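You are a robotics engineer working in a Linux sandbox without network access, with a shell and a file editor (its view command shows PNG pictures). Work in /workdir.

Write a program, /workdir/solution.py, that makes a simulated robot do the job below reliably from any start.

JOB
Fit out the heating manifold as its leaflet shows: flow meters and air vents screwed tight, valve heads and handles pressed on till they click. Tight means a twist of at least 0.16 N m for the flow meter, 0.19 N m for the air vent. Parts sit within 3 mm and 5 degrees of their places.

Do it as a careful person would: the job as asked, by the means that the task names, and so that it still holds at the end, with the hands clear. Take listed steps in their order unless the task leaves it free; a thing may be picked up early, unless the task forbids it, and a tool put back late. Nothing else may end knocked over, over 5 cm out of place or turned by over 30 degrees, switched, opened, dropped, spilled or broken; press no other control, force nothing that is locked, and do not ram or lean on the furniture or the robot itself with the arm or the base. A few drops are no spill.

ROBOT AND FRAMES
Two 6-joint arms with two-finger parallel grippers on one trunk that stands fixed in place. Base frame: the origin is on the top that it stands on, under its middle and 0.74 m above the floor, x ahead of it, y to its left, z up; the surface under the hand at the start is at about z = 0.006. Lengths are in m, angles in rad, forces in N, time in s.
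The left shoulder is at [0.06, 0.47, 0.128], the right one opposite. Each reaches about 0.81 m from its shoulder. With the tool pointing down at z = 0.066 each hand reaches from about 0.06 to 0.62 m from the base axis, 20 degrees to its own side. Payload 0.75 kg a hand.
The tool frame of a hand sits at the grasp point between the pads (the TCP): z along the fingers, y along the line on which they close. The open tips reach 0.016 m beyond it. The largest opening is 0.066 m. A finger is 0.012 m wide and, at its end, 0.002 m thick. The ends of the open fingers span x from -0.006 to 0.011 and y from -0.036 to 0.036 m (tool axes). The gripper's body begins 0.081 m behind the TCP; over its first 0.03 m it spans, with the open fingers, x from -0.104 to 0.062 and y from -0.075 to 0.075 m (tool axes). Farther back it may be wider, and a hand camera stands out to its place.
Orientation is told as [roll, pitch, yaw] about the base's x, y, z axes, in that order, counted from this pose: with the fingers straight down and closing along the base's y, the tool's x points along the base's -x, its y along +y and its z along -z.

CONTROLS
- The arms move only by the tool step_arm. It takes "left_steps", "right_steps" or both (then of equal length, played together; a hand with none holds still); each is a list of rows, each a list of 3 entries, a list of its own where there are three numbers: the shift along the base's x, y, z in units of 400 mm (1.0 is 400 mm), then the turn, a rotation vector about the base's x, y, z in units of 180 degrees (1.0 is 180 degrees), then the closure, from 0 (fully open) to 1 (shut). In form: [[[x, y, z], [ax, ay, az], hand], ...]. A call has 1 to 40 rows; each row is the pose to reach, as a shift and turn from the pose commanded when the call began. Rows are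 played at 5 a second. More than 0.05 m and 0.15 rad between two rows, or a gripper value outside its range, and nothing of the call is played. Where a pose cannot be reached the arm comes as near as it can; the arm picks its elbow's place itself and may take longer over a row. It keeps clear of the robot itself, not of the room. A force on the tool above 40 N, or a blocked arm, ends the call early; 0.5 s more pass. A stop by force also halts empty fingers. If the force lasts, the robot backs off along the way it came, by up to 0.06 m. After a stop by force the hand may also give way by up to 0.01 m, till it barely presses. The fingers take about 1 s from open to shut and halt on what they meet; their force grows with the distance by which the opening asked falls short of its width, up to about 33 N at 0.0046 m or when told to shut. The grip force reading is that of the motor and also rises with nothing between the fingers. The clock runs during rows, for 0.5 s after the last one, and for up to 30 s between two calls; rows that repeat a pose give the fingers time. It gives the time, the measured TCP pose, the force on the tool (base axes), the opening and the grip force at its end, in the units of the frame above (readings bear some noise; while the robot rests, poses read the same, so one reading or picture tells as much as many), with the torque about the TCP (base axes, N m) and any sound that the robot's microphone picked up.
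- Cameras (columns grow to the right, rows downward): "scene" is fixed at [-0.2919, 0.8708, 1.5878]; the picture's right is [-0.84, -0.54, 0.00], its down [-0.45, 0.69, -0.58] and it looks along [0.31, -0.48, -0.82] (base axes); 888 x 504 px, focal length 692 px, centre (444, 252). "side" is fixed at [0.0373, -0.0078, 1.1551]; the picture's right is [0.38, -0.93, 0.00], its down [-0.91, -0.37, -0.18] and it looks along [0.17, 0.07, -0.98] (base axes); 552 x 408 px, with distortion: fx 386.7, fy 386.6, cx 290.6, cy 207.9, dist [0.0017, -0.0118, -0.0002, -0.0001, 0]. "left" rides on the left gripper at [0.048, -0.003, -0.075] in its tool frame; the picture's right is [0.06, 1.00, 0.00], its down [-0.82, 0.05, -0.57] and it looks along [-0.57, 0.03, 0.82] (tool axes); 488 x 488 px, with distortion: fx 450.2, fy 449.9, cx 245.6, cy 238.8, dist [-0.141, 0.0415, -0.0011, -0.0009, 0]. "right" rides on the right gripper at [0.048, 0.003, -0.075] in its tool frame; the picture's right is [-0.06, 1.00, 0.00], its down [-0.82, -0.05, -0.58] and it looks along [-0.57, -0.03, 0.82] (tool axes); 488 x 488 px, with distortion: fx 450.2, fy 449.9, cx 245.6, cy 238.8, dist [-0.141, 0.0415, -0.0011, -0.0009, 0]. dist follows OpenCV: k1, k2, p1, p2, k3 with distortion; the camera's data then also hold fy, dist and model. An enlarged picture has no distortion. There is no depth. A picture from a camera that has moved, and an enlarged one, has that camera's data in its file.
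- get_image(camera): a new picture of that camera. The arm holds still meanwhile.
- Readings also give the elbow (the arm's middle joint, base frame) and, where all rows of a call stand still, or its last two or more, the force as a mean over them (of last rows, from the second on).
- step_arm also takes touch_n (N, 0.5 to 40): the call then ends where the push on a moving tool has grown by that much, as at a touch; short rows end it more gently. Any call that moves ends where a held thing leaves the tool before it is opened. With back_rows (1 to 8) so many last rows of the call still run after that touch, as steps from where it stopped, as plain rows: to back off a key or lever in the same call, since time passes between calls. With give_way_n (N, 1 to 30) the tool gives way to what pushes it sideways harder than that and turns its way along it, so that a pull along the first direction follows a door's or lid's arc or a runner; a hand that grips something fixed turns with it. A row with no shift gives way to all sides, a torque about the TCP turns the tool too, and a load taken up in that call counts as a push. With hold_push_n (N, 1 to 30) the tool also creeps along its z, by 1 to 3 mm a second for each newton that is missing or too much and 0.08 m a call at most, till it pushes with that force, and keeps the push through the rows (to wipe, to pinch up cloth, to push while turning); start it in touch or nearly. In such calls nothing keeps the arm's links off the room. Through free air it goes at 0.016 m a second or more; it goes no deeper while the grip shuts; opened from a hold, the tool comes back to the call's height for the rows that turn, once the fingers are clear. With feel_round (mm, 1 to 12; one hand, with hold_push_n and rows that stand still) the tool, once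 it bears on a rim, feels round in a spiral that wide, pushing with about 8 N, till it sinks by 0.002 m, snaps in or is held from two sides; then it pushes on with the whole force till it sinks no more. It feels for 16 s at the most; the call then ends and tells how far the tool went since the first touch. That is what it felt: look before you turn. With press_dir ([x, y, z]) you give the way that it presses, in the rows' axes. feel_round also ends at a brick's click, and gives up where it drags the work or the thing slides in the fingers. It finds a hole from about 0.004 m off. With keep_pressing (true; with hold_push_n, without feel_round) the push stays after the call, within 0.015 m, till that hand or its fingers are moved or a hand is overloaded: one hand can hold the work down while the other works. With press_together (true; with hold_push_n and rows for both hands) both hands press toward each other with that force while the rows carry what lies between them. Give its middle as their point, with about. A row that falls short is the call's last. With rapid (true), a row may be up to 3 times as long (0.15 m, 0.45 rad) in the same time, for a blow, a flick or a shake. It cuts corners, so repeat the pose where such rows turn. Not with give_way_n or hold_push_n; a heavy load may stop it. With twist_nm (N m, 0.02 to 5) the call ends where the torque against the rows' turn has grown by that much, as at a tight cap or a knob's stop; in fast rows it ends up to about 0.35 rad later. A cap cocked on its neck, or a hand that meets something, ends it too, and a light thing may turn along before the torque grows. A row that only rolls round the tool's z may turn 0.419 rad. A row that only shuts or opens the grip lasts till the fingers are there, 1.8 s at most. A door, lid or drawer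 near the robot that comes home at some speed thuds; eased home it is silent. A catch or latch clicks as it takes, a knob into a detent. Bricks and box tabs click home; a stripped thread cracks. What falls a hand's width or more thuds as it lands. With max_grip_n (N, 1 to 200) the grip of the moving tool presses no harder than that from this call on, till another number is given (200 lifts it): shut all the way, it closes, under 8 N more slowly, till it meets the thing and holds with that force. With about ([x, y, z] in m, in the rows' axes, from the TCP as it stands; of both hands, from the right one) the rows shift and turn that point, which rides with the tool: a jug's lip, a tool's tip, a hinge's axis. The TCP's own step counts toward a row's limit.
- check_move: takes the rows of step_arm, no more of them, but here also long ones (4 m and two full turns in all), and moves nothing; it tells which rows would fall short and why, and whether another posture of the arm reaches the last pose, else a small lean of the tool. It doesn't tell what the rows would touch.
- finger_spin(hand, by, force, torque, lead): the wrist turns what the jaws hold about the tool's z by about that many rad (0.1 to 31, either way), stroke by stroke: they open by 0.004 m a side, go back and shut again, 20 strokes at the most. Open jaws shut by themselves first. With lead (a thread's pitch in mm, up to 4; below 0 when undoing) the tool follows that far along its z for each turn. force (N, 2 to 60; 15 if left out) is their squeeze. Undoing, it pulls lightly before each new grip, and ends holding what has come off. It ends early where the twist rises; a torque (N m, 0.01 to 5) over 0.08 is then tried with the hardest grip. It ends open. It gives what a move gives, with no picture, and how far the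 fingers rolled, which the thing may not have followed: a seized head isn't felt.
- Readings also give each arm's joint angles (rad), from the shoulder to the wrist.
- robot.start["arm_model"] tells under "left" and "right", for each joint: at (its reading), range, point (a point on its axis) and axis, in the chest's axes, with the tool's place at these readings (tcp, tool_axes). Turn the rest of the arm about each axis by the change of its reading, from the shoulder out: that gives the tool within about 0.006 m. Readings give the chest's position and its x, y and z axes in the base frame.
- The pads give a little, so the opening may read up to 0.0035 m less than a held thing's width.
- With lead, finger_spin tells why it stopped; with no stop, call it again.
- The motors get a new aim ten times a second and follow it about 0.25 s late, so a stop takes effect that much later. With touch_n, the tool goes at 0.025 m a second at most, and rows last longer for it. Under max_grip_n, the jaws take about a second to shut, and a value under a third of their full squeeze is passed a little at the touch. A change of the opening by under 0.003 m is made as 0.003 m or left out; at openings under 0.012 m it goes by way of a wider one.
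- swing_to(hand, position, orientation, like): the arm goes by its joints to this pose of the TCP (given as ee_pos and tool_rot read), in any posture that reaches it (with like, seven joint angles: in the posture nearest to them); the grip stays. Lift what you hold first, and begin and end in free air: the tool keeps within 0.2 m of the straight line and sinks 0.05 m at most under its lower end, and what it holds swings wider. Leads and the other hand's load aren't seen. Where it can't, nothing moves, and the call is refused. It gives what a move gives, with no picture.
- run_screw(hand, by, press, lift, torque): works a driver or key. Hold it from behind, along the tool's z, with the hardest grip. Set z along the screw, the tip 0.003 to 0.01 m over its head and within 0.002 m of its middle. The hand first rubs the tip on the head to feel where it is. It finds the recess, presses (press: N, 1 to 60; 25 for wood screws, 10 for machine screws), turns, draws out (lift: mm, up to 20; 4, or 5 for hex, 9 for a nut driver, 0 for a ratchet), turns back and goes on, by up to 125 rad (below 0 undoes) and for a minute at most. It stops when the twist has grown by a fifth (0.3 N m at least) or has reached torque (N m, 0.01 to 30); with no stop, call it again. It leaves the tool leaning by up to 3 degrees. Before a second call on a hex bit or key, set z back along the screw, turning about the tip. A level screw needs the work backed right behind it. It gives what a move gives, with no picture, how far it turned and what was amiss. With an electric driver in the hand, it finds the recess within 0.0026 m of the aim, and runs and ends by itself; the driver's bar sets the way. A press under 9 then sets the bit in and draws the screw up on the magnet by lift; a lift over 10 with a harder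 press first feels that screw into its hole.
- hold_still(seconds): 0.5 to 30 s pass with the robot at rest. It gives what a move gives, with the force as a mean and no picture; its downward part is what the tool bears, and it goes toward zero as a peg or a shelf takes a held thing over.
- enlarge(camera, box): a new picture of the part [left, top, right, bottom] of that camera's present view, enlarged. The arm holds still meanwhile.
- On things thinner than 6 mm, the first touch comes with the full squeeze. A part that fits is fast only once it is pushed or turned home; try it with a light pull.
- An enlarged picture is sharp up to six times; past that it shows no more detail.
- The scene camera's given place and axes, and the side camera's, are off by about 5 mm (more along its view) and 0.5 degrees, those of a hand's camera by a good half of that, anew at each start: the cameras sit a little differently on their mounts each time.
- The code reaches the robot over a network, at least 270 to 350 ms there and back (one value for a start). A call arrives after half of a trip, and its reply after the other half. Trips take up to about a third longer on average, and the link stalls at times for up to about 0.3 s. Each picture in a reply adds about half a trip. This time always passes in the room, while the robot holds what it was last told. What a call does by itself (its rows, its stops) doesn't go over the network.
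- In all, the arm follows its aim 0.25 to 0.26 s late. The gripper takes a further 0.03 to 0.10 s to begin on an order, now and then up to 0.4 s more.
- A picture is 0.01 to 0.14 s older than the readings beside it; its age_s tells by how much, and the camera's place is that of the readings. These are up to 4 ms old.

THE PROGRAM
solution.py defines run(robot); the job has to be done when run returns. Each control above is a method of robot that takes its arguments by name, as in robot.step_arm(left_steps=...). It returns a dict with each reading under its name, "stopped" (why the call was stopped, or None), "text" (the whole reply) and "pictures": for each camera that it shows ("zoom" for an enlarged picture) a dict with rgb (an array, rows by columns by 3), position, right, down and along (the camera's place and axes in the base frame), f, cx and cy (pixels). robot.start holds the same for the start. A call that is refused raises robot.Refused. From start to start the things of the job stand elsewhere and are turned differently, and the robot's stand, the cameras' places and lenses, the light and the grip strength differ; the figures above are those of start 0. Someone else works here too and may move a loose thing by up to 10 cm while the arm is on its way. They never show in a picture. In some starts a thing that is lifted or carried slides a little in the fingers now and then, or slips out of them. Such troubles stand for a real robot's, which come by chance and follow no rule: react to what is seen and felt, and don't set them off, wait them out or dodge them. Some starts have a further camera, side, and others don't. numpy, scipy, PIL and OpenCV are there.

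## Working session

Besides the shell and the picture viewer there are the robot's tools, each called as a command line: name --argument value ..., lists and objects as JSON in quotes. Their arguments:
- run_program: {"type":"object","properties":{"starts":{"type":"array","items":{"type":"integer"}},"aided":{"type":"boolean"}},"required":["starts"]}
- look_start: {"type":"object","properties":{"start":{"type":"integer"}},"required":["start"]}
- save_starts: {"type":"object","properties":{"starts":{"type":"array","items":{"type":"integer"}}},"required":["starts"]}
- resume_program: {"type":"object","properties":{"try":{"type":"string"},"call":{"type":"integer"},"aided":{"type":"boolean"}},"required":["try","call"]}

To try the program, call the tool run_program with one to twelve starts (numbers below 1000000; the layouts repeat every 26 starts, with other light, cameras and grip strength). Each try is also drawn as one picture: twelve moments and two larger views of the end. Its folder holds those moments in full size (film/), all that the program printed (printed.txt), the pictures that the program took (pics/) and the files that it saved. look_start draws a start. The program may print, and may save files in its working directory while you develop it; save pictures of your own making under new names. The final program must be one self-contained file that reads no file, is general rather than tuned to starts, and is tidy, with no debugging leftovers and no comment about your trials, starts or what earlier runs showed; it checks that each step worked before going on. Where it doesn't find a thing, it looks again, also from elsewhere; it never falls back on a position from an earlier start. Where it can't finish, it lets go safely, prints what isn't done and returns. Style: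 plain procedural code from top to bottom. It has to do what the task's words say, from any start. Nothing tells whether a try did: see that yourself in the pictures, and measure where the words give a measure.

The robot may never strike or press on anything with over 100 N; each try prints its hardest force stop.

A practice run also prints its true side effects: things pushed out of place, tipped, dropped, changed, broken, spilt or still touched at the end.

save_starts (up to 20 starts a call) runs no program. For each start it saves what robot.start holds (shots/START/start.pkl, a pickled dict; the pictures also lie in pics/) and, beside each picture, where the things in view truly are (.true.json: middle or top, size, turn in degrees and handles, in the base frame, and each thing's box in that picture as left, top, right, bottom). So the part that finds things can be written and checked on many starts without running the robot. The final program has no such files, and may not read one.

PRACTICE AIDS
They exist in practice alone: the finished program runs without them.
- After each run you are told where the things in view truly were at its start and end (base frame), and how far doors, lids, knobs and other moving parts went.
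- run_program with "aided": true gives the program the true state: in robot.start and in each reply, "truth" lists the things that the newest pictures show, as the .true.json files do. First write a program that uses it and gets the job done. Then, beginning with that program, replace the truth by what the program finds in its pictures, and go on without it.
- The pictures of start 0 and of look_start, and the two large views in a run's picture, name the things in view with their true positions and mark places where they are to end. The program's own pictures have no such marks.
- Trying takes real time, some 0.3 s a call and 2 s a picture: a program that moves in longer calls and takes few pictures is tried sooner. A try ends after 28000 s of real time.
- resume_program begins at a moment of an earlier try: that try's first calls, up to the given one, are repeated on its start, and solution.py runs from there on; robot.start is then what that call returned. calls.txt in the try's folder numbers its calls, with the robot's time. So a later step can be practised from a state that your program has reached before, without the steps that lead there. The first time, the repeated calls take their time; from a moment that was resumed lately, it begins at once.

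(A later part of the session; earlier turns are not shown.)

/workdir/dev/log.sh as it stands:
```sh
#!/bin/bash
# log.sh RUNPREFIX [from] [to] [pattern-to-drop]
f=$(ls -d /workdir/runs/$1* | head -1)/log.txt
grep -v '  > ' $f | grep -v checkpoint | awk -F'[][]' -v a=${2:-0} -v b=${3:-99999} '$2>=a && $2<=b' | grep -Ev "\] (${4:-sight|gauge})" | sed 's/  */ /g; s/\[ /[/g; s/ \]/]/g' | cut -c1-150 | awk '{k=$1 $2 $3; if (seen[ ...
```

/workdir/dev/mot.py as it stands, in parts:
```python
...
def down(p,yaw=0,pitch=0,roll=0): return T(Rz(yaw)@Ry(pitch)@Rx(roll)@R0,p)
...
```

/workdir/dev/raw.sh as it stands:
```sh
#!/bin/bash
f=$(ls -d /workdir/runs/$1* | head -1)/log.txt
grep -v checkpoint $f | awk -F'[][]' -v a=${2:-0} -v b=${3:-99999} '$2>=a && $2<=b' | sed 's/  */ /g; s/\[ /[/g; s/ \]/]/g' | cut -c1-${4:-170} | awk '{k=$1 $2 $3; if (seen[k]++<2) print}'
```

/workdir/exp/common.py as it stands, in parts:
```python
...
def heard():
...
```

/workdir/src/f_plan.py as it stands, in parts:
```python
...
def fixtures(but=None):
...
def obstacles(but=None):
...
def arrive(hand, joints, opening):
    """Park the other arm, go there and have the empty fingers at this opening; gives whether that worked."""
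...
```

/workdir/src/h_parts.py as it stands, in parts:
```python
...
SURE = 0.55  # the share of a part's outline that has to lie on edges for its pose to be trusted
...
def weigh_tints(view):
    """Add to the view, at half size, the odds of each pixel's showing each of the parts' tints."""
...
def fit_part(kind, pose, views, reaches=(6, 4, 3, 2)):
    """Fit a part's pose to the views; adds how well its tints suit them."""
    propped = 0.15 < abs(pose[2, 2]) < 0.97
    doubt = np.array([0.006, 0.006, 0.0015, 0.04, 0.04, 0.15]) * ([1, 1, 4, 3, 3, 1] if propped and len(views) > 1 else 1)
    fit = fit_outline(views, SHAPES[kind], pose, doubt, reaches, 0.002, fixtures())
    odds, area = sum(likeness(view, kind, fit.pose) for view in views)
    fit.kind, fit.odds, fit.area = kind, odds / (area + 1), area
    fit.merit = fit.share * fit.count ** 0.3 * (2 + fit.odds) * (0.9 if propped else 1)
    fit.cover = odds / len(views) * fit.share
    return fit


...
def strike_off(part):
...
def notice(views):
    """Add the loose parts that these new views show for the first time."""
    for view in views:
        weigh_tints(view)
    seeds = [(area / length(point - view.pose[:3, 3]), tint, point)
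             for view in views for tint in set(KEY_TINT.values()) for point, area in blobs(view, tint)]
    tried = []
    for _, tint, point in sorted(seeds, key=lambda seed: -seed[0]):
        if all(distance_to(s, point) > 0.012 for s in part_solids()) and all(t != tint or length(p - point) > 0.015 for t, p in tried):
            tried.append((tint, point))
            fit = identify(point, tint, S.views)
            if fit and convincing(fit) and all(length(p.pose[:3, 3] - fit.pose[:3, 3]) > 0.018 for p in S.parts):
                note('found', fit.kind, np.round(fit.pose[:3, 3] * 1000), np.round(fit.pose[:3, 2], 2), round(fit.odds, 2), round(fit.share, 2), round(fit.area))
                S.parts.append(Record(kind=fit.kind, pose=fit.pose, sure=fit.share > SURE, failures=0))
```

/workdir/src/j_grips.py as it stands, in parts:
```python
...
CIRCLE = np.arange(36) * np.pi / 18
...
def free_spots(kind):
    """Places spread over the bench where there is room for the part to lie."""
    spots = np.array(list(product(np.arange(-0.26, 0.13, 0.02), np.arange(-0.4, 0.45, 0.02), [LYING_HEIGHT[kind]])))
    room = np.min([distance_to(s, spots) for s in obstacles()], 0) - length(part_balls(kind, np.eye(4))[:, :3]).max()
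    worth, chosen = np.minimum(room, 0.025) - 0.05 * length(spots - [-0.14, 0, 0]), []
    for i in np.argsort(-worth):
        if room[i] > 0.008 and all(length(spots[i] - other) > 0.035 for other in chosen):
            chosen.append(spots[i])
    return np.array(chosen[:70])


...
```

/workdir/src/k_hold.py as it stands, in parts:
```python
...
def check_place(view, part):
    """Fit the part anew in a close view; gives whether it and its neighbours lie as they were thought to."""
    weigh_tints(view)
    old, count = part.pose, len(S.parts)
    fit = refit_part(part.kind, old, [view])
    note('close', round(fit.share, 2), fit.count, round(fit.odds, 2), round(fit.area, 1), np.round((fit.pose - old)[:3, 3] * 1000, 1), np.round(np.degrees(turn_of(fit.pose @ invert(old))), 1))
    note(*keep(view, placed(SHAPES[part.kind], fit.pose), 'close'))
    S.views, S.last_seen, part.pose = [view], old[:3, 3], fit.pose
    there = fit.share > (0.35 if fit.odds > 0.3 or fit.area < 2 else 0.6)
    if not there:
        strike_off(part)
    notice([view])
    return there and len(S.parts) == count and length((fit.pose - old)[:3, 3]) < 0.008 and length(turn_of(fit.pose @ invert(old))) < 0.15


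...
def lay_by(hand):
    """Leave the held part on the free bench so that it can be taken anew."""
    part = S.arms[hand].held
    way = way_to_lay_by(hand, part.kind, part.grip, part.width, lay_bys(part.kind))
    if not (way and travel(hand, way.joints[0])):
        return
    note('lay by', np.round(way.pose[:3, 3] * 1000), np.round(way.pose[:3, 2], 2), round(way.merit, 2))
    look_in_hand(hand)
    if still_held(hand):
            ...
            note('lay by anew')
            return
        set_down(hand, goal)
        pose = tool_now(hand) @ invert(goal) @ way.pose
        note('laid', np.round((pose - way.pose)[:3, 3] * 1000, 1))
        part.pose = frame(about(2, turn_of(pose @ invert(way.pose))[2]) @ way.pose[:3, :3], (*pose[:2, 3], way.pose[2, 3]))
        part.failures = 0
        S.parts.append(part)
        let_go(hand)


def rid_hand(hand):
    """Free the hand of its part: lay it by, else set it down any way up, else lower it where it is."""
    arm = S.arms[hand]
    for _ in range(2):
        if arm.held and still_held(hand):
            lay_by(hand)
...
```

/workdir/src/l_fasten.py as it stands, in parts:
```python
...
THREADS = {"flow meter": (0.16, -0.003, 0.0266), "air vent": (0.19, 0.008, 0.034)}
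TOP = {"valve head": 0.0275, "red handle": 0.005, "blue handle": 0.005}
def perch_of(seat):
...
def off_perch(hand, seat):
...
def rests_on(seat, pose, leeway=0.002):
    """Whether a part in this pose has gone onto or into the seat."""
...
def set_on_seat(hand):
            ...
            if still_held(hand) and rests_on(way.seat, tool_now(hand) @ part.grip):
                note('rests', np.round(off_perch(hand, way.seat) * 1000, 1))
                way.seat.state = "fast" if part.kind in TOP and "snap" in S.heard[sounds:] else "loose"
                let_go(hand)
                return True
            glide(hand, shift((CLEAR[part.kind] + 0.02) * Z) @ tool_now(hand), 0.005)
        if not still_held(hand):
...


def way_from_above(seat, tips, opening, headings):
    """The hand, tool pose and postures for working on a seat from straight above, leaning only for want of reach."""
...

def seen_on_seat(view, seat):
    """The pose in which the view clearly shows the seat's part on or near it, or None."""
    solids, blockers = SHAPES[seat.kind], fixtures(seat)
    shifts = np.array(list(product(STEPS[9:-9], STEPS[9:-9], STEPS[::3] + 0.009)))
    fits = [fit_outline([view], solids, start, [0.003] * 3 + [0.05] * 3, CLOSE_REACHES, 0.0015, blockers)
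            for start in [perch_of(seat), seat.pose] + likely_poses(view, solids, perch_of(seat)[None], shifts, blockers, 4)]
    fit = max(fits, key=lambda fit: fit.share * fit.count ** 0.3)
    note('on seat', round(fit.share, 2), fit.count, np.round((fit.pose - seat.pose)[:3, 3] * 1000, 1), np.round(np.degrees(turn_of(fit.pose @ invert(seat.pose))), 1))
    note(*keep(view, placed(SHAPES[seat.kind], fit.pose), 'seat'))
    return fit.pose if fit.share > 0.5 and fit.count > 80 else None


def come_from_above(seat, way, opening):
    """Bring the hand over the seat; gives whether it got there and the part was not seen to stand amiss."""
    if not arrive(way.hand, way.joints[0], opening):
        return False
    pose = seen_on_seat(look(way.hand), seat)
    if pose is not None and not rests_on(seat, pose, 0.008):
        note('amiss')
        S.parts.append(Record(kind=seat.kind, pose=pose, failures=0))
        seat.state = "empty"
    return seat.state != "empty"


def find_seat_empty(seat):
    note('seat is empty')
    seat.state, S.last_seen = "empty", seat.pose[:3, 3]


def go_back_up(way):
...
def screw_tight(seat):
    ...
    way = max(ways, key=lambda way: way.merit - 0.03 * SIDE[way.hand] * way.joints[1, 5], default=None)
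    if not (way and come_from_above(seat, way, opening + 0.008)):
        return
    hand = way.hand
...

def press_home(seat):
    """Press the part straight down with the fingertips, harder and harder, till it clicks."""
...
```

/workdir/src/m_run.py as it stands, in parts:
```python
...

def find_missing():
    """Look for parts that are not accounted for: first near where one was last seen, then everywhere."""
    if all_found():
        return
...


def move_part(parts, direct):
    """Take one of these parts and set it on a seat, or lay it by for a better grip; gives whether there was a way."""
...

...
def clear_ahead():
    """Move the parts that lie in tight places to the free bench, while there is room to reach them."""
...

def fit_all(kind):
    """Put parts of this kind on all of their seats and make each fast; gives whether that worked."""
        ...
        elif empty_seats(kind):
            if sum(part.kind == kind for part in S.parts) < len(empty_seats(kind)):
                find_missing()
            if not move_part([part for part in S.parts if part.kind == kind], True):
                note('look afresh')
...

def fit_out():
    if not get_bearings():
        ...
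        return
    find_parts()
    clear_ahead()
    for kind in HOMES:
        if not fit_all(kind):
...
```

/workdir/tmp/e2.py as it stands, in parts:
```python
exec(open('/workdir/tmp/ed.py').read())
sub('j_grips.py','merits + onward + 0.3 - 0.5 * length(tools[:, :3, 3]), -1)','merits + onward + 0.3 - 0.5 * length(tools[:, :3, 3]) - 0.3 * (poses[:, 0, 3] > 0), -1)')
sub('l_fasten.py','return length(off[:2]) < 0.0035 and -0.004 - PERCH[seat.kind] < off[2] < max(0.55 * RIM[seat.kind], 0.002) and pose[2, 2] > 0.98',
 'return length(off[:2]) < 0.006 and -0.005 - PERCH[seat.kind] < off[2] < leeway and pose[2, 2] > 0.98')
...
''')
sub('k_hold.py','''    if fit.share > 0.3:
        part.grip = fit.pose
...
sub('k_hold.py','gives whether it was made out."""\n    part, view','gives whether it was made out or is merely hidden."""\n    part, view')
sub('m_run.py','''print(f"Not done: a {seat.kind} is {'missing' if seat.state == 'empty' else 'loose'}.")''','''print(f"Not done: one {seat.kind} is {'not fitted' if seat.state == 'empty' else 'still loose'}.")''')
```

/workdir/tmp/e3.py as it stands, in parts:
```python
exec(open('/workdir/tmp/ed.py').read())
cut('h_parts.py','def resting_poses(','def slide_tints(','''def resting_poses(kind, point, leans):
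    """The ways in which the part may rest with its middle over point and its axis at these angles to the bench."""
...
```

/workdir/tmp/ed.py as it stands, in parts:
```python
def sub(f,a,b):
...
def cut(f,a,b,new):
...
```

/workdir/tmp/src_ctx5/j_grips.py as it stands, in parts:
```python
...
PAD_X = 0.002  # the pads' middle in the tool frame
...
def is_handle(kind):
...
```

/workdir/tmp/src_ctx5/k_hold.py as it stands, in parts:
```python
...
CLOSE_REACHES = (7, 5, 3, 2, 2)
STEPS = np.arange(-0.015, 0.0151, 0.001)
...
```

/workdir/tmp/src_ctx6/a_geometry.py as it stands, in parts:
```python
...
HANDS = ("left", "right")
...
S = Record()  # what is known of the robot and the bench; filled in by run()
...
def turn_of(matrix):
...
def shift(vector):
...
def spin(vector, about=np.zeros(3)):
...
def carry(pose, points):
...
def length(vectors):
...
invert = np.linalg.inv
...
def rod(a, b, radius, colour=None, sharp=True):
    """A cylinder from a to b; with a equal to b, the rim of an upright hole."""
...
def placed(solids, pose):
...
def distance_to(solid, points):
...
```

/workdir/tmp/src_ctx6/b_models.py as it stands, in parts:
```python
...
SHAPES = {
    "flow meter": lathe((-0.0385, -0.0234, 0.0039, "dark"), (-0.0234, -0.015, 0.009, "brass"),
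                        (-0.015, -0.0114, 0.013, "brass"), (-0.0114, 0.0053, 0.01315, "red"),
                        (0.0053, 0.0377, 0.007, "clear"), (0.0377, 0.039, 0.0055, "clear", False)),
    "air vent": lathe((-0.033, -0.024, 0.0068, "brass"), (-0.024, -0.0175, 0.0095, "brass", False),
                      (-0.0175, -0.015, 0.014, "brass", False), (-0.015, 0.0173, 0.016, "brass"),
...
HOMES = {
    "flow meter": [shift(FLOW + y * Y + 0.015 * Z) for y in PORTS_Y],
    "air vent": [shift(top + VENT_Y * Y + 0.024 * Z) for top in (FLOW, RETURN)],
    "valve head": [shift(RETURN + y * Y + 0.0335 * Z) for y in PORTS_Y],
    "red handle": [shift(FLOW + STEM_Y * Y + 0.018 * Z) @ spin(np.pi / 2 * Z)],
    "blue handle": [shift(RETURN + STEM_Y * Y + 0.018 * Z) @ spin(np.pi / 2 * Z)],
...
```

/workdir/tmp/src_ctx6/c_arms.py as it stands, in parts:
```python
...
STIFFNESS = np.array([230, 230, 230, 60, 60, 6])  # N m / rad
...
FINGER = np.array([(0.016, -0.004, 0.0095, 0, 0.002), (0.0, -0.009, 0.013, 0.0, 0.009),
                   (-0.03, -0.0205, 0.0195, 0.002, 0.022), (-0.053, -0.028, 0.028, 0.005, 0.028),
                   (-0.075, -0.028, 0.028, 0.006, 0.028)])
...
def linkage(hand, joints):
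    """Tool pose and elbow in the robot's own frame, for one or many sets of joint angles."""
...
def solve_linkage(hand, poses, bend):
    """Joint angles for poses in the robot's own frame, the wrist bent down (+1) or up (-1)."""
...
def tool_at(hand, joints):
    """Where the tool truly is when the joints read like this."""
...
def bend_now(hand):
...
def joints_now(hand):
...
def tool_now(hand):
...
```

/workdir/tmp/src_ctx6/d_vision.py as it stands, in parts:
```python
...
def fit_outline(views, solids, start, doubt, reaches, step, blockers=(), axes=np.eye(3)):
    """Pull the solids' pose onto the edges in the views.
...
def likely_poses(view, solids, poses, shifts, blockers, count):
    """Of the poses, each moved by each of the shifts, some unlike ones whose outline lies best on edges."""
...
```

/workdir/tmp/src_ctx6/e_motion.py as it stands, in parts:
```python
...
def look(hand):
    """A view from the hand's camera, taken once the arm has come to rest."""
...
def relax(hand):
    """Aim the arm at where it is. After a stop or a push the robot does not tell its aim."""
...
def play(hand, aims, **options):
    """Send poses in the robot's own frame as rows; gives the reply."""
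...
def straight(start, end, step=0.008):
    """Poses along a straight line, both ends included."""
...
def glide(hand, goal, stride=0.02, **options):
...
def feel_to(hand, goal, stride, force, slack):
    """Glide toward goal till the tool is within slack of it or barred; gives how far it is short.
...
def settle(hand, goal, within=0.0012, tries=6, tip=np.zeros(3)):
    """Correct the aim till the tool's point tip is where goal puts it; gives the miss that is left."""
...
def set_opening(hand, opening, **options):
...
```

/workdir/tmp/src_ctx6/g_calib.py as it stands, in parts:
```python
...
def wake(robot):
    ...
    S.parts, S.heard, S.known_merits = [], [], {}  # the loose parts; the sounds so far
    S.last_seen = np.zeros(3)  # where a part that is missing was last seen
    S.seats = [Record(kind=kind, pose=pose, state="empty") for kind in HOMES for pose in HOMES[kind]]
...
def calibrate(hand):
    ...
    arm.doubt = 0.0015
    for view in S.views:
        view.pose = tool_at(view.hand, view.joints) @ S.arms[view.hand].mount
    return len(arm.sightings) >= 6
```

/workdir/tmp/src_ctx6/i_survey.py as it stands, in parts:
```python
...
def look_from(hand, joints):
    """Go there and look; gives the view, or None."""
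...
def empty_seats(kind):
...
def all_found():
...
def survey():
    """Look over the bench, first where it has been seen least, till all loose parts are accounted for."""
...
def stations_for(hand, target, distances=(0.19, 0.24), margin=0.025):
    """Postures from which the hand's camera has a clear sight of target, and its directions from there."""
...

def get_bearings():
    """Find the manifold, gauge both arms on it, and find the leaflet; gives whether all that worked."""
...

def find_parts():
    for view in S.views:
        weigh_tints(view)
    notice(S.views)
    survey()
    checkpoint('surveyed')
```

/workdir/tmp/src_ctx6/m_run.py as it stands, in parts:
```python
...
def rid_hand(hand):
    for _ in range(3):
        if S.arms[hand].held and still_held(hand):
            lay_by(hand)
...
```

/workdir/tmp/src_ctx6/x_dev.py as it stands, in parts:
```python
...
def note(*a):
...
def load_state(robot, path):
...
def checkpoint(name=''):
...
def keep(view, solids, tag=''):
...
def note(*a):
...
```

View /workdir/tmp/a.png

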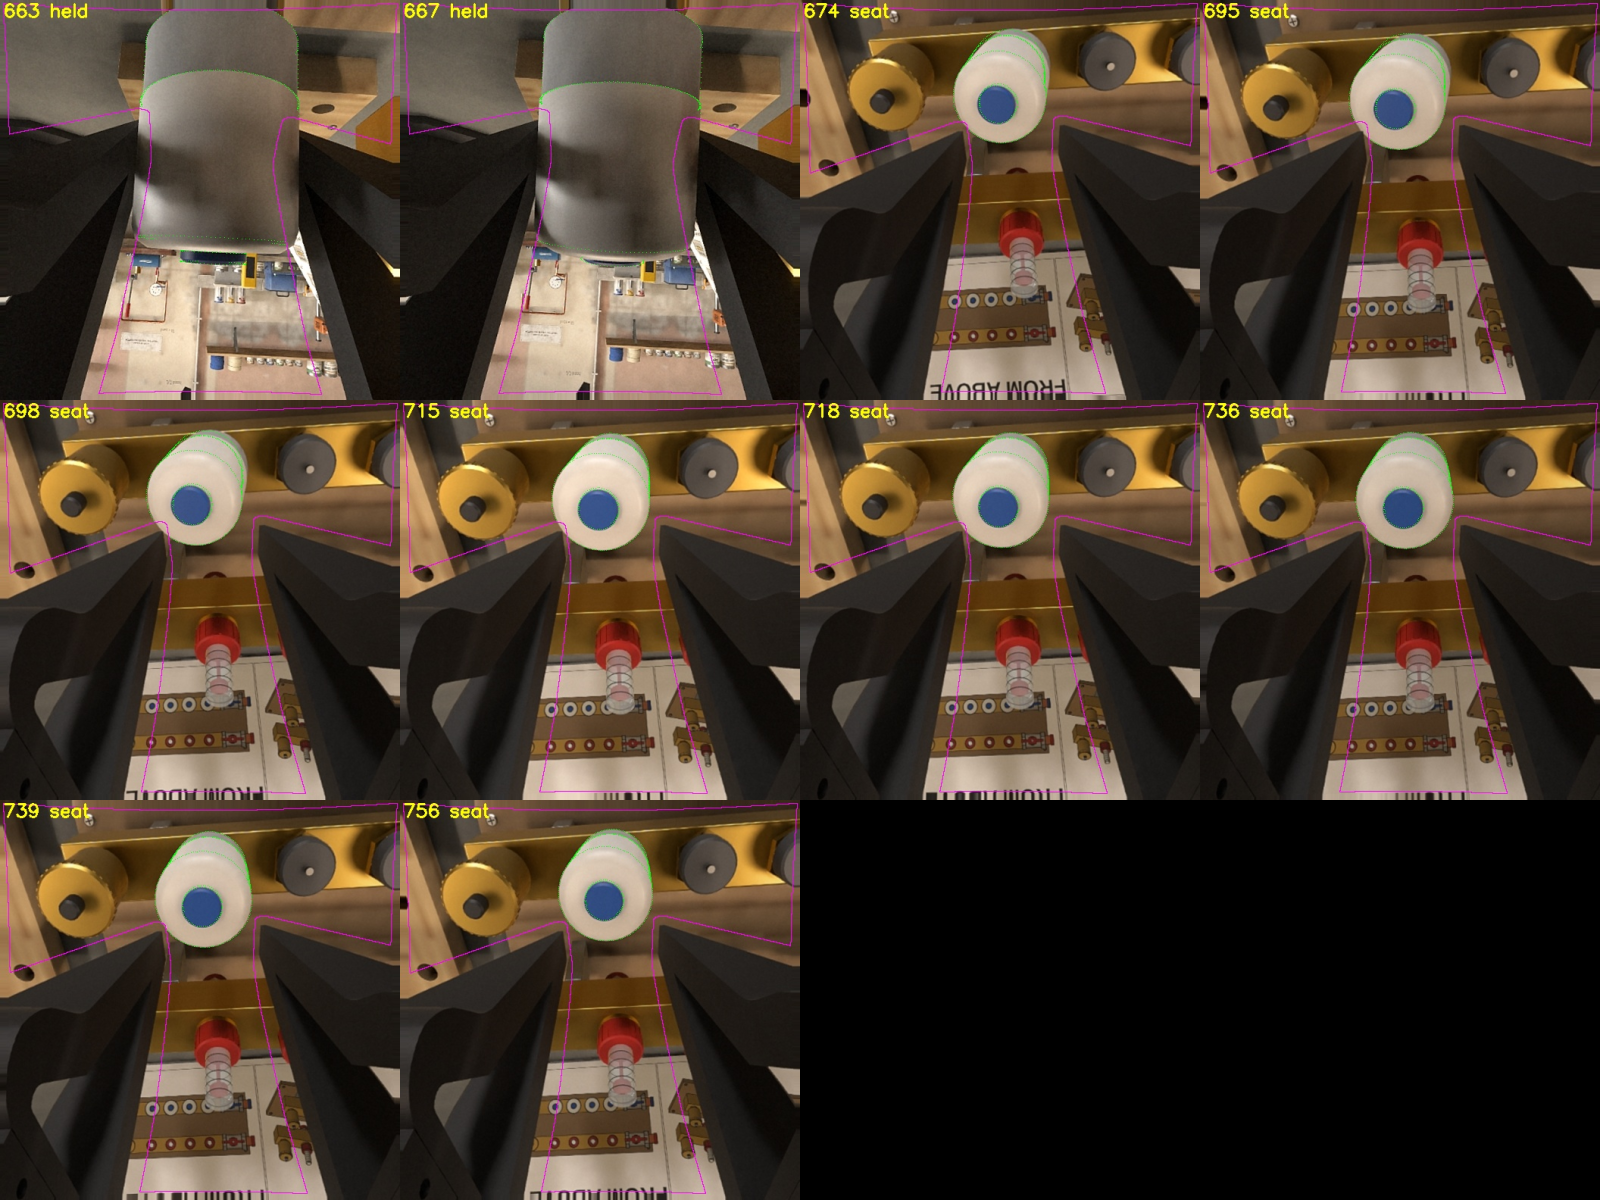

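```bash
cd /workdir && cat > tmp/e4.py <<'EOF'
exec(open('/workdir/tmp/ed.py').read())
# ---- sure parts
sub('h_parts.py','''    fit.cover = odds / len(views) * fit.share
''','''    fit.cover, fit.sure = odds / len(views) * fit.share, fit.share > SURE and (len(views) > 1 or not propped)
''')
sub('h_parts.py','sure=fit.share > SURE, failures','sure=fit.sure, failures')
sub('h_parts.py','''    """Fit a part's pose to the views; adds how well its tints suit them."""''','''    """Fit a part's pose to the views; adds how well its tints suit them, and its merit among fits and among kinds."""''')
sub('k_hold.py','''    if not there:
        strike_off(part)
    notice([view])
    return there and len(S.parts) == count and length((fit.pose - old)[:3, 3]) < 0.008 and length(turn_of(fit.pose @ invert(old))) < 0.15
''','''    still = length((fit.pose - old)[:3, 3]) < 0.008 and length(turn_of(fit.pose @ invert(old))) < 0.15
    part.sure = still or fit.sure
    if not there:
        strike_off(part)
    notice([view])
    return there and still and len(S.parts) == count
''')
cut('m_run.py','def find_missing():','def move_part(','')
cut('i_survey.py','def get_bearings():','def get_bearings():','''def look_near(place):
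    """Look closely at a place from up to three sides, till nothing is missing and the parts there are made out well."""
    def unsure_here(part):
        return not part.sure and length(part.pose[:2, 3] - place[:2]) < 0.08

    S.views, taken = [], []
    options = [(hand, *option) for hand in HANDS for option in zip(*stations_for(hand, np.append(place[:2], 0.02), (0.26, 0.32)))]
    while options and len(taken) < 3 and (not all_found() or any(map(unsure_here, S.parts))):
        hand, joints, direction, _ = max(options, key=lambda o: 2 * o[3] + o[2][2] - 0.1 * np.abs(o[1] - joints_now(o[0])).max()
                                         - sum(o[2] @ other for other in taken))
        taken.append(direction)
        if look_from(hand, joints):
            S.parts = [part for part in S.parts if not unsure_here(part)]
            notice(S.views)
    for part in filter(unsure_here, S.parts):
        part.sure = True


def find_parts():
    """Account for all loose parts: look where one was last seen, then everywhere, and again at those seen badly."""
    if not all_found() and S.last_seen is not None:
        look_near(S.last_seen)
    survey()
    for _ in range(12):
        unsure = [part for part in S.parts if not part.sure]
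        if not unsure:
            break
        note('unsure', unsure[0].kind, np.round(unsure[0].pose[:3, 3] * 1000))
        look_near(unsure[0].pose[:3, 3])
        survey()


''')
cut('i_survey.py','''def find_parts():
    for view in S.views:''',None,'')
sub('g_calib.py','S.last_seen = np.zeros(3)  # where a part that is missing was last seen','S.last_seen, S.blocked = None, []  # where a missing part was last seen; where something unseen was felt')
sub('m_run.py','''            return
        find_missing()
''','''            return
        find_parts()
''')
sub('m_run.py','''            if sum(part.kind == kind for part in S.parts) < len(empty_seats(kind)):
                find_missing()
''','''            find_parts()
''')
sub('m_run.py','''    find_parts()
    clear_ahead()''','''    notice(S.views)
    find_parts()
    checkpoint('surveyed')
    clear_ahead()''')
sub('h_parts.py','''    for view in views:
        weigh_tints(view)
    seeds''','''    for view in S.views:
        if not hasattr(view, "odds"):
            weigh_tints(view)
    seeds''')
# ---- blocked lay-by
sub('j_grips.py','room = np.min([distance_to(s, spots) for s in obstacles()], 0) - length(','room = np.min([distance_to(s, spots) for s in obstacles() + S.blocked], 0) - length(')
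sub('k_hold.py','''        pose = tool_now(hand) @ invert(goal) @ way.pose
''','''        pose = tool_now(hand) @ invert(goal) @ way.pose
        if pose[2, 3] > way.pose[2, 3] + 0.01:
            note('spot is blocked')
            S.blocked.append(rod(way.pose[:3, 3], pose[:3, 3], 0.05))
            glide(hand, shift(0.05 * Z) @ tool_now(hand), 0.01)
            return
''')
sub('k_hold.py','''    for _ in range(2):
        if arm.held''','''    for _ in range(3):
        if arm.held''')
# ---- seats
cut('l_fasten.py','def seen_on_seat(','def find_seat_empty(','''def seen_on_seat(view, seat):
    """The pose in which the view clearly shows the seat's part on or near it, or None."""
    solids, blockers = SHAPES[seat.kind], fixtures(seat)
    shifts = np.array(list(product(STEPS[9:-9], STEPS[9:-9], STEPS[::3] + 0.009)))
    leaning = np.array([perch_of(seat) @ spin(np.array([x, y, 0]), -0.015 * Z) for x, y in product((0, -0.12, 0.12), repeat=2)])
    fits = [fit_outline([view], solids, start, [0.003] * 3 + [0.06] * 3, CLOSE_REACHES, 0.0015, blockers)
            for start in [perch_of(seat), seat.pose] + likely_poses(view, solids, leaning, shifts, blockers, 7)]
    fit = max(fits, key=lambda fit: fit.share * fit.count ** 0.3)
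    note('on seat', round(fit.share, 2), fit.count, np.round((fit.pose - seat.pose)[:3, 3] * 1000, 1), np.round(np.degrees(turn_of(fit.pose @ invert(seat.pose))), 1))
    note(*keep(view, placed(SHAPES[seat.kind], fit.pose), 'seat'))
    return fit.pose if fit.share > 0.5 and fit.count > 80 else None


def come_from_above(seat, way, opening):
    """Bring the hand over the seat; gives the part's pose, or None if the hand is not there or the part stands amiss."""
    if not arrive(way.hand, way.joints[0], opening):
        return None
    pose = seen_on_seat(look(way.hand), seat)
    if pose is None or rests_on(seat, pose, 0.008):
        return perch_of(seat) if pose is None else pose
    note('amiss')
    S.parts.append(Record(kind=seat.kind, pose=pose, sure=True, failures=0))
    seat.state = "empty"
    return None


''')
sub('l_fasten.py','''    if not (way and come_from_above(seat, way, opening + 0.008)):
''','''    if not way or come_from_above(seat, way, opening + 0.008) is None:
''')
sub('l_fasten.py','''                note('rests', np.round(off_perch(hand, way.seat) * 1000, 1))
''','''                note('rests', np.round(off_perch(hand, way.seat) * 1000, 1))
                if length(off_perch(hand, way.seat)[:2]) > 0.002 and (tool_now(hand) @ part.grip)[2, 2] < 0.998:
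                    settle(hand, shift(off_perch(hand, way.seat) * [-1, -1, 0]) @ tool_now(hand), 0.001, 3)
                    note('righted', np.round(off_perch(hand, way.seat) * 1000, 1))
''')
cut('l_fasten.py','def press_home(',None,'''def bear_down(hand, seat, lean):
    """Press with the touching fingertips, harder and harder, till it clicks; meanwhile undo the lean of the part's top."""
    def tips_at(joints):
        return (tool_at(hand, joints) @ shift(FINGER[0, 0] * Z))[..., :3, 3]

    # Each joint is aimed past its place by as much as it will yield, so that the tips do not stray sideways.
    joints, touching = joints_now(hand), solve_linkage(hand, S.arms[hand].aim, bend_now(hand))
    yielding = (tips_at(joints) - tips_at(joints + 1e-5 * np.eye(6)))[:, 2] / 1e-5 / STIFFNESS
    wanted, aside, sounds = tips_at(joints) - lean, np.zeros(3), len(S.heard)
    for force in (7, 11, 14, 17, 20, 23, 26, 29, 32, 35):
        for _ in range(4):
            aim = shift(S.manifold[:3, :3] @ aside) @ linkage(hand, touching + force * yielding)[0]
            stopped = play(hand, [aim] * 2)["stopped"]
            tips = tips_at(joints_now(hand))
            note('pressed', force, np.round((tips - wanted) * 1000, 1), np.round(aside[:2] * 1000, 1), S.last[hand + "_wrist_force"], S.heard[sounds:])
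            if "snap" in S.heard[sounds:]:
                seat.state = "fast"
            elif tips[2] < seat.pose[2, 3] + TOP[seat.kind] - 0.007:
                find_seat_empty(seat)
            if stopped or seat.state != "loose":
                return
            miss = (wanted - tips) * [1, 1, 0]
            aside = np.clip(aside + np.clip(0.7 * miss, -0.002, 0.002), -0.012, 0.012)
            if length(miss) < 0.001 or force < 10:
                break


def press_home(seat):
    """Set the fingertips on the top of the part and press it straight down."""
    top = TOP[seat.kind] * Z
    ways = way_from_above(seat, carry(seat.pose, top), 0.01, CIRCLE[::18] if is_handle(seat.kind) else CIRCLE)
    way = max(ways, key=lambda way: way.merit, default=None)
    pose = way and come_from_above(seat, way, 0.03)
    if pose is None:
        return
    lean = (carry(pose, top) - carry(seat.pose, top)) * [1, 1, 0]
    hand, goal = way.hand, shift(lean) @ way.tool @ shift(-PAD_X * X)
    set_opening(hand, 0.008)
    glide(hand, shift(0.016 * Z) @ goal, 0.008)
    settle(hand, shift(0.016 * Z) @ goal, 0.001, 4, FINGER[0, 0] * Z)
    feel_to(hand, shift(-0.003 * Z) @ goal, 0.003, 3, 0.009)
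    note('top', np.round((tool_now(hand) - goal)[:3, 3] * 1000, 1))
    touching = S.arms[hand].aim
    bear_down(hand, seat, lean * (not is_handle(seat.kind)))
    play(hand, list(straight(S.arms[hand].aim, touching, 0.02)[1:]))
    go_back_up(way)
    note('after press', set_opening(hand, 0.03) and seen_on_seat(look(hand), seat) is None)
''')
# ---- a refused move ends only the step at hand
cut('m_run.py','def fit_all(','def fit_out(','''def next_step(kind):
    """Make a loose part of this kind fast, else bring one nearer to a seat; gives whether there was a way."""
    for seat in S.seats:
        if seat.state == "loose":
            (screw_tight if kind in THREADS else press_home)(seat)
            note('SEAT', kind, seat.state)
            return True
    find_parts()
    return move_part([part for part in S.parts if part.kind == kind], True)


def fit_all(kind):
    """Put parts of this kind on all of their seats and make each fast; gives whether that worked."""
    seats, fresh_looks = [seat for seat in S.seats if seat.kind == kind], 0
    for _ in range(16 + 6 * len(seats)):
        checkpoint('next')
        if all(seat.state == "fast" for seat in seats) or fresh_looks > 2:
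            break
        try:
            for hand in HANDS:
                rid_hand(hand)
            if not next_step(kind):
                note('look afresh')
                S.parts, S.views, fresh_looks = [], [], fresh_looks + 1
        except S.robot.Refused as refusal:
            print("The robot refused a move:", refusal)
            for hand in HANDS:
                relax(hand)
    return all(seat.state == "fast" for seat in seats)


''')
EOF
python3 tmp/e4.py && sed -i 's/    for p in S.parts: p.failures = getattr(p, .failures., 0)/    S.blocked = getattr(S, "blocked", [])\n    for p in S.parts: p.sure = getattr(p, "sure", True)/' src/x_dev.py && sed -i 's/    for p in S.parts: p.failures=getattr(p,.failures.,0)/    S.blocked=getattr(S,"blocked",[])\n    for p in S.parts: p.sure=getattr(p,"sure",True)/' dev/lib.py && cat > dev/cont.py <<'EOF'
"""cont.py RUN CALL: builds a solution that goes on from a 'next' checkpoint"""
import sys,glob,subprocess
run=glob.glob(f'/workdir/runs/{sys.argv[1]}*')[0]
open('/workdir/exp/cont.py','w').write(f'''def wake(robot):
    load_state(robot,'{run}/states/{int(sys.argv[2]):04d}.pkl')
    for seat,pose in zip(S.seats,sum(HOMES.values(),[])): seat.pose=pose
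def get_bearings(): return True
{'' if len(sys.argv)>3 else 'def clear_ahead(): pass'}
''')
subprocess.run(['python3','/workdir/build.py','cont']); print(run)
EOF
grep -n 'checkpoint next' runs/037_start4/log.txt | sed -n '12,18p'; python3 dev/cont.py 037_start4 669; grep -n find_missing src/*
```

```text
709:[481] checkpoint next
710:[481] checkpoint next
711:[481] checkpoint next
712:[481] checkpoint next
713:[481] checkpoint next
714:[481] checkpoint next
715:[481] checkpoint next
2041 lines
/workdir/runs/037_start4
```

```bash
cd /workdir && grep 'checkpoint next' runs/037_start4/log.txt | uniq | tr -d '\n' | sed 's/ checkpoint next//g'; echo; grep 'checkpoint next' runs/037_start11/log.txt | uniq | tr -d '\n' | sed 's/ checkpoint next//g'
```

```text
[93][131][181][223][276][309][350][376][438][481][513][560][591][631][669][695][715][736][756][761][802][824][862][881][915][934][939][964][998][1017][1042][1066][1103][1122]
[117][151][191][242][297][324][367][417][443][485][532][537][567][610][639][685][721][741][779][805][856][895][914][951][973][1000][1024][1057][1077][1103][1127][1163][1182]
```

resume_program --try "037_start4" --call 669

```text
start 4: the program ran to its end; ended at 1988 s after 443 calls; force stops 0; side effects: none; picture: runs/038_start4/film.png
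truly, at the start (base frame, m): flow meter middle [0.096, -0.085, 0.013], turned -8.0 degrees; flow meter middle [0.297, -0.367, 0.013], turned -92.0 degrees; flow meter middle [0.522, -0.31, 0.013], turned -163.0 degrees; flow meter middle [0.172, -0.161, 0.013], turned 130.0 degrees; air vent middle [0.204, -0.375, 0.016], turned 176.0 degrees; air vent middle [0.445, -0.056, 0.02], turned 36.0 degrees; valve head middle [0.397, 0.272, 0.02], turned 116.0 degrees; valve head middle [0.39, 0.376, 0.02], turned 177.0 degrees; valve head middle [0.191, 0.27, 0.02], turned 45.0 degrees; valve head middle [0.176, 0.134, 0.02], turned 134.0 degrees; valve handle middle [0.062, 0.305, 0.008], turned 66.0 degrees; valve handle middle [0.204, 0.025, 0.008], turned -112.0 degrees; manifold leaflet middle [0.614, 0.011, 0.133], turned -88.0 degrees
truly, at the end (base frame, m): flow meter middle [0.39, -0.08, 0.123], turned -148.0 degrees; flow meter middle [0.39, -0.03, 0.123], turned -145.0 degrees; flow meter middle [0.39, 0.02, 0.123], turned -161.0 degrees; flow meter middle [0.39, 0.07, 0.123], turned -142.0 degrees; air vent middle [0.3, -0.14, 0.098], turned -77.0 degrees; air vent middle [0.39, -0.14, 0.132], turned 1.0 degrees; valve head middle [0.3, 0.02, 0.107], turned 128.0 degrees; valve head middle [0.3, -0.08, 0.107], turned 89.0 degrees; valve head middle [0.3, 0.07, 0.107], turned 98.0 degrees; valve head middle [0.3, -0.03, 0.107], turned -100.0 degrees; valve handle middle [0.39, 0.13, 0.126], turned -90.0 degrees; valve handle middle [0.3, 0.13, 0.092], turned -89.0 degrees; cable grommet middle [0.21, -0.58, 0.023], turned -90.0 degrees; consumer unit cover middle [0.355, -0.53, 0.013], turned -90.0 degrees; cable grommet middle [0.21, -0.64, 0.023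], turned -90.0 degrees; cable grommet middle [0.21, -0.7, 0.023], turned -90.0 degrees
```

```bash
cd /workdir; python3 dev/heads.py 038; grep -v '  > ' runs/038_start4/log.txt | grep -E 'on seat|pressed|righted' | head -24 | cut -c1-110; python3 dev/cont.py 037_start6 403
```

```text
038_start4 [701]H 9.1>1.2@26 [781]H 1.5>0.6@20 [860]H 0.3>0.5@26 [920]H 0.9>0.4@26 [1002]h 1.4>1.3@23 [1111]h 0.9>0.6@20
[674] on seat 0.76 430 [ 0.2 -4.2  4.6] [ 9.1 -0.  -0. ]
[682] pressed 7 [-0.8 -8.5 -0.3] [0. 0.] [2.7, 5.0, 4.0] []
[683] pressed 11 [-0.9 -8.3 -0.3] [0.5 2. ] [0.0, 0.3, 7.1] []
[684] pressed 11 [-0.8 -8.2 -0.3] [1.2 4. ] [-3.0, -4.1, 6.9] []
[685] pressed 11 [-0.2 -7.1 -0.5] [1.7 6. ] [-3.5, -4.9, 6.7] []
[686] pressed 11 [ 0.5 -5.8 -0.6] [1.9 8. ] [-2.7, -4.9, 6.1] []
[687] pressed 14 [-0.6 -3.  -1.5] [ 1.5 10. ] [-3.1, -4.1, 7.8] []
[688] pressed 14 [-0.5 -1.7 -1.8] [ 1.9 12. ] [-3.2, -5.3, 7.9] []
[689] pressed 14 [-0.4 -1.6 -1.9] [ 2.3 12. ] [-2.1, -4.4, 8.4] []
[690] pressed 14 [-0.3 -1.5 -1.9] [ 2.6 12. ] [-3.8, -4.5, 9.4] []
[691] pressed 17 [-0.8 -0.8 -2.1] [ 2.8 12. ] [-2.7, -3.9, 11.9] []
[692] pressed 17 [-0.8 -0.8 -2.1] [ 3.4 12. ] [-3.2, -3.3, 12.0] []
[693] pressed 17 [-0.5 -0.3 -2.1] [ 3.9 12. ] [-2.7, -4.6, 13.5] []
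[694] pressed 20 [ 0.2 -0.2 -2.3] [ 4.3 12. ] [-4.0, -4.3, 15.3] []
[695] pressed 23 [ 0.3 -0.1 -2.4] [ 4.2 12. ] [-2.4, -1.5, 19.9] []
[696] pressed 26 [-0.6 -0.4 -6.4] [ 4. 12.] [-1.1, 1.4, 19.3] ['snap']
[701] on seat 0.77 424 [-0.2 -0.3 -1.5] [ 0.7 -1.  -0. ]
[752] on seat 0.76 422 [-0.5  0.4  4.4] [-1.  -1.1  0. ]
[766] pressed 7 [-1.1  0.9 -0.1] [0. 0.] [-1.4, -1.0, 5.0] []
[767] pressed 11 [-1.4  0.7 -0.4] [ 0.8 -0.6] [-0.6, -1.4, 10.9] []
[768] pressed 11 [-1.4 -0.5 -0.8] [ 1.7 -1.1] [-2.2, -5.0, 9.6] []
[769] pressed 11 [-1.2 -0.4 -0.9] [ 2.7 -0.8] [-4.1, -5.3, 9.8] []
[770] pressed 11 [-1.   0.5 -0.8] [ 3.6 -0.5] [-0.6, -0.5, 12.3] []
[771] pressed 14 [-1.3  0.9 -1.1] [ 4.3 -0.8] [-2.5, -1.0, 12.1] []
2041 lines
/workdir/runs/037_start6
```

```bash
cd /workdir && sed -i 's/-0.012, 0.012)$/-0.016, 0.016)/' src/l_fasten.py && grep -n '0.016, 0.016' src/l_fasten.py && python3 dev/cont.py 037_start6 403; grep -h 'STOPPED' runs/037_start2/log.txt runs/037_start10/log.txt | grep -v 'changed by' | cut -c1-260
```

```text
211:            aside = np.clip(aside + np.clip(0.7 * miss, -0.002, 0.002), -0.016, 0.016)
2041 lines
/workdir/runs/037_start6
[384]   > step_arm {'left_steps': 1} p=[ 48.4  26.7 131.9] F=[-1.3, 1.9, -1.0] T=[-0.02, 0.07, 0.05] w=0.025 ff=32.9 STOPPED stopped in row 1 (left hand): the force on the tool passed its limit at 41 N (the readings  
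[386]   > step_arm {'left_steps': 2} p=[ 48.4  26.7 132. ] F=[-1.3, 2.7, -0.6] T=[0.01, 0.05, 0.0] w=0.025 ff=32.6 STOPPED stopped in row 2 (left hand): the force on the tool passed its limit at 41 N (the readings  
[388]   > step_arm {'left_steps': 2} p=[ 48.4  26.7 132. ] F=[-0.7, 3.0, -0.4] T=[0.01, 0.05, 0.06] w=0.025 ff=32.2 STOPPED stopped in row 2 (left hand): the force on the tool passed its limit at 43 N (the readings  
[390]   > step_arm {'left_steps': 2} p=[ 48.6  26.6 132.2] F=[-1.3, 1.9, -0.4] T=[-0.01, 0.02, 0.03] w=0.0246 ff=32.9 STOPPED stopped in row 2 (left hand): the force on the tool passed its limit at 40 N (the readings  
[994]   > step_arm {'right_steps': 3, 'hold_push_n': 5, 'feel_round': 4, 'press_dir': [-0.001767727599581388, 0.0005107136217852463, -0.9999983071539321]} p=[-44.9 -79.2 114.5] F=[1.6, 3.2, -1.1] T=[0.01, -0.01, -0.01] w=0.0384 ff=32.7 STOPPED stopped in row 3
[1085]   > step_arm {'left_steps': 3, 'hold_push_n': 5, 'feel_round': 4, 'press_dir': [-0.001767727599581388, 0.0005107136217852463, -0.9999983071539321]} p=[ 44.4 134.  134.9] F=[0.2, -0.1, 3.8] T=[0.0, 0.21, -0.03] w=0.015 ff=33.1 STOPPED stopped in row 3 (l
[1166]   > step_arm {'left_steps': 3, 'hold_push_n': 5, 'feel_round': 4, 'press_dir': [-0.001767727599581388, 0.0005107136217852463, -0.9999983071539321]} p=[-45.5 137.2 101.9] F=[0.2, -0.5, 3.3] T=[0.02, 0.06, 0.01] w=0.015 ff=33.0 STOPPED stopped in row 3 (l
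[130]   > step_arm {'right_steps': 3, 'hold_push_n': 5, 'feel_round': 4, 'press_dir': [-0.00230906153091067, -0.01260166406805763, -0.9999179297810209]} p=[ 48.2 -83.4 125.1] F=[-2.6, -0.6, -0.8] T=[-0.11, 0.18, 0.04] w=0.0246 ff=33.4 STOPPED stopped in row 3 
[380]   > step_arm {'right_steps': 11, 'touch_n': 22} p=[-156.  -276.6   80.4] F=[-0.1, -1.2, -0.8] T=[0.05, -0.07, -0.01] w=0.0 ff=25.0 STOPPED stopped in row 11 (right hand): the held thing left the tool; the commanded pose is now th  
[700]   > step_arm {'left_steps': 3, 'hold_push_n': 5, 'feel_round': 4, 'press_dir': [-0.00230906153091067, -0.01260166406805763, -0.9999179297810209]} p=[-43.9  28.9 116.3] F=[-1.1, 3.1, -1.4] T=[-0.06, -0.1, -0.07] w=0.036 ff=33.0 STOPPED stopped in row 3 (l
[780]   > step_arm {'left_steps': 3, 'hold_push_n': 5, 'feel_round': 4, 'press_dir': [-0.00230906153091067, -0.01260166406805763, -0.9999179297810209]} p=[-44.3 -24.8 120.8] F=[0.3, -1.6, 0.8] T=[0.03, -0.03, 0.04] w=0.0384 ff=32.6 STOPPED stopped in row 3 (le
[862]   > step_arm {'left_steps': 3, 'hold_push_n': 5, 'feel_round': 4, 'press_dir': [-0.00230906153091067, -0.01260166406805763, -0.9999179297810209]} p=[-43.   78.4 115.4] F=[0.3, -1.2, 0.2] T=[0.08, 0.0, 0.12] w=0.0381 ff=32.5 STOPPED stopped in row 3 (left
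[1023]   > step_arm {'left_steps': 3, 'hold_push_n': 5, 'feel_round': 4, 'press_dir': [-0.00230906153091067, -0.01260166406805763, -0.9999179297810209]} p=[ 44.9 132.3 134. ] F=[-1.7, 1.1, 2.1] T=[0.11, -0.03, 0.03] w=0.015 ff=33.4 STOPPED stopped in row 3 (le
```

resume_program --try "037_start6" --call 403

```text
start 6: the program ran to its end; ended at 2571 s after 918 calls; force stops 0; side effects: none; picture: runs/039_start6/film.png
truly, at the start (base frame, m): flow meter middle [0.149, -0.072, 0.013], turned -104.0 degrees; flow meter middle [0.39, -0.258, 0.013], turned -39.0 degrees; flow meter middle [0.168, -0.184, 0.013], turned 7.0 degrees; flow meter middle [0.486, -0.194, 0.013], turned 91.0 degrees; air vent middle [0.483, -0.014, 0.016], turned -130.0 degrees; air vent middle [0.437, 0.012, 0.016], turned -9.0 degrees; valve head middle [0.236, 0.168, 0.02], turned 135.0 degrees; valve head middle [0.337, 0.522, 0.02], turned -97.0 degrees; valve head middle [0.142, 0.143, 0.02], turned 146.0 degrees; valve head middle [0.104, 0.288, 0.02], turned 2.0 degrees; valve handle middle [0.474, 0.164, 0.008], turned 16.0 degrees; valve handle middle [0.118, 0.027, 0.008], turned 112.0 degrees; manifold leaflet middle [0.614, 0.105, 0.133], turned -90.0 degrees; consumer unit cover middle [0.355, -0.43, 0.013], turned -90.0 degrees
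truly, at the end (base frame, m): flow meter middle [0.39, 0.17, 0.123], turned 156.0 degrees; flow meter middle [0.39, 0.12, 0.123], turned -85.0 degrees; flow meter middle [0.39, 0.07, 0.123], turned -107.0 degrees; flow meter middle [0.39, 0.02, 0.123], turned -41.0 degrees; air vent middle [0.39, -0.04, 0.132], turned -105.0 degrees; air vent middle [0.3, -0.04, 0.098], turned -49.0 degrees; valve head middle [0.3, 0.02, 0.107], turned -101.0 degrees; valve head middle [0.3, 0.12, 0.107], turned 102.0 degrees; valve head middle [0.3, 0.17, 0.107], turned -120.0 degrees; valve head middle [0.3, 0.07, 0.107], turned 101.0 degrees; valve handle middle [0.39, 0.23, 0.126], turned -90.0 degrees; valve handle middle [0.3, 0.23, 0.092], turned -89.0 degrees; cable grommet middle [0.21, -0.54, 0.023], turned -90.0 degrees; cable grommet middle [0.21, -0.6, 0.023], turned -90.0 degrees; cable grommet middle [0.21, -0.48, 0.023], turned -90.0 degrees; consumer unit cover middle [0.355, -0.43, 0.013], turned -90.0 degrees
```

```bash
cd /workdir && dev/log.sh 037_start2 335 410 'sight|gauge' | cut -c1-130; dev/raw.sh 037_start2 381 393 130; grep -h 'STOPPED' runs/037_start10/log.txt | grep -v 'changed by' | grep -o '^\[[0-9]*\]\|STOPPED.*' | paste - - | cut -c1-130; grep -n '^38[3-6]\b' runs/037_start2/calls.txt | cut -c1-400
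```

```text
[335] at grasp [-0.3 0.2 -0.1]
[340] in hand 0.56 549 d [0.7 -0. 0.1] [0.1 5.2 -0.2] at [-138.6 36.5 67.9] [57. 4.5]
[343] in hand 0.58 554 d [0.1 0. 0.3] [-0. -0.7 0.1] at [45.7 25.1 172.4] [0.1 -0.]
[343] to seat [0.045 0.025] 1.58 [0.44 0.79 1.14 1.09 1.88 -2.07]
[347] in hand 0.58 565 d [0.7 -0.1 -2.9] [0. -2.8 -0.1] at [49.3 27.8 159.2] [1.5 1.8]
[356] above [0.4 -0.7 13.9]
[358] touch [0.3 -0.8 2.7]
[360] in hand 0.7 541 d [-3.8 0.3 7.4] [-0.1 -1.2 0.3] at [39.1 19.1 132.2] [-0.1 1.7]
[362] felt [-5.5 -4.3 1.]
[364] in hand 0.61 486 d [-0.6 0.2 -0.5] [0.2 -0.4 -0.5] at [39.9 20.7 130.7] [2.5 2.1]
[368] in hand 0.42 425 d [4.2 0.1 -3.8] [-0.4 3.5 0.9] at [43.9 22.5 128.4] [-0.3 -4.2]
[368] to seat [0.045 0.025] 1.46 [0.44 0.77 1.13 1.02 1.85 -2.06]
[371] early touch 29.9
[376] in hand 0.53 476 d [0. -0.5 -0.4] [-0.3 -2. 0.9] at [43.8 23.6 128.9] [0. -2.8]
[379] early touch 24.0
[394] early touch 7.1
[397] above [-1.2 -2.2 0.6]
[400] touch [-1.4 -2.1 1.2]
[402] in hand 0.71 488 d [-0.8 -0.2 3.1] [0. -1.8 0.1] at [41. 21.2 129.7] [0.2 0.2]
[402] rests [-4. -3.8 0.7]
[408] on seat 0.73 314 [-0.3 0.2 5.4] [-0.3 0.3 -0.]
[408] screw left 2.0 [0.81 0.47 1.22 -0.02 1.5 2.55]
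[381] > step_arm {'left_steps': 6, 'touch_n': 10} p=[48.4 26.8 131.6] F=[0.1, 1.5, 0.9] T=[-0.05, -0.01, 0.1] w=0.0246 ff=33.3 STO
[382] > swing_to {'hand': 'left'} p=[48.4 26.8 131.6] F=[0.8, -0.7, -0.6] T=[-0.18, 0.0, -0.02] w=0.025 ff=32.6 
[383] > step_arm {'left_steps': 3} p=[48.8 25.9 131.8] F=[1.3, -8.7, -30.1] T=[-0.05, -0.44, 0.05] w=0.0246 ff=33.2 
[384] > step_arm {'left_steps': 1} p=[48.4 26.7 131.9] F=[-1.3, 1.9, -1.0] T=[-0.02, 0.07, 0.05] w=0.025 ff=32.9 STOPPED stopped i
[385] > swing_to {'hand': 'left'} p=[48.5 26.3 131.9] F=[4.3, -9.7, -21.7] T=[-0.16, -0.18, 0.05] w=0.025 ff=32.7 
[386] > step_arm {'left_steps': 2} p=[48.4 26.7 132.] F=[-1.3, 2.7, -0.6] T=[0.01, 0.05, 0.0] w=0.025 ff=32.6 STOPPED stopped in r
[387] > swing_to {'hand': 'left'} p=[48.5 26.2 132.] F=[-0.3, -11.3, -22.2] T=[-0.09, -0.24, 0.15] w=0.025 ff=33.1 
[388] > step_arm {'left_steps': 2} p=[48.4 26.7 132.] F=[-0.7, 3.0, -0.4] T=[0.01, 0.05, 0.06] w=0.025 ff=32.2 STOPPED stopped in 
[389] > swing_to {'hand': 'left'} p=[48.8 26. 132.1] F=[-0.8, -11.4, -24.4] T=[-0.16, -0.08, 0.09] w=0.025 ff=32.7 
[390] > step_arm {'left_steps': 2} p=[48.6 26.6 132.2] F=[-1.3, 1.9, -0.4] T=[-0.01, 0.02, 0.03] w=0.0246 ff=32.9 STOPPED stopped 
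[391] > swing_to {'hand': 'left'} p=[48.6 25.8 132.1] F=[-9.6, -8.0, -25.8] T=[-0.28, -0.15, 0.21] w=0.0246 ff=32.7 
[392] > step_arm {'left_steps': 1} p=[48.6 25.8 132.1] F=[-4.0, -10.4, -28.4] T=[-0.04, -0.12, 0.29] w=0.0246 ff=33.2 
[393] > step_arm {'left_steps': 3, 'touch_n': 4} p=[48.5 26.8 132.3] F=[-5.5, 4.5, -1.4] T=[-0.37, -0.19, 0.13] w=0.0246 ff=33.5 S
[130]	STOPPED stopped in row 3 (right hand): the force on the tool passed its limit at 40 N (the reading {'the right tool went sin
[380]	STOPPED stopped in row 11 (right hand): the held thing left the tool; the commanded pose is now th  
[700]	STOPPED stopped in row 3 (left hand): it sank and bears again, or is held from two sides; the comm {'the left tool went sinc
[780]	STOPPED stopped in row 3 (left hand): it sank and bears again, or is held from two sides; the comm {'the left tool went sinc
[862]	STOPPED stopped in row 3 (left hand): it sank and bears again, or is held from two sides; the comm {'the left tool went sinc
[1023]	STOPPED stopped in row 3 (left hand): it sank and bears again, or is held from two sides; the comm {'the left tool went sin
383:383 681.7 s step_arm
384:384 683.1 s step_arm
385:385 684.2 s swing_to
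386:386 685.6 s step_arm
```

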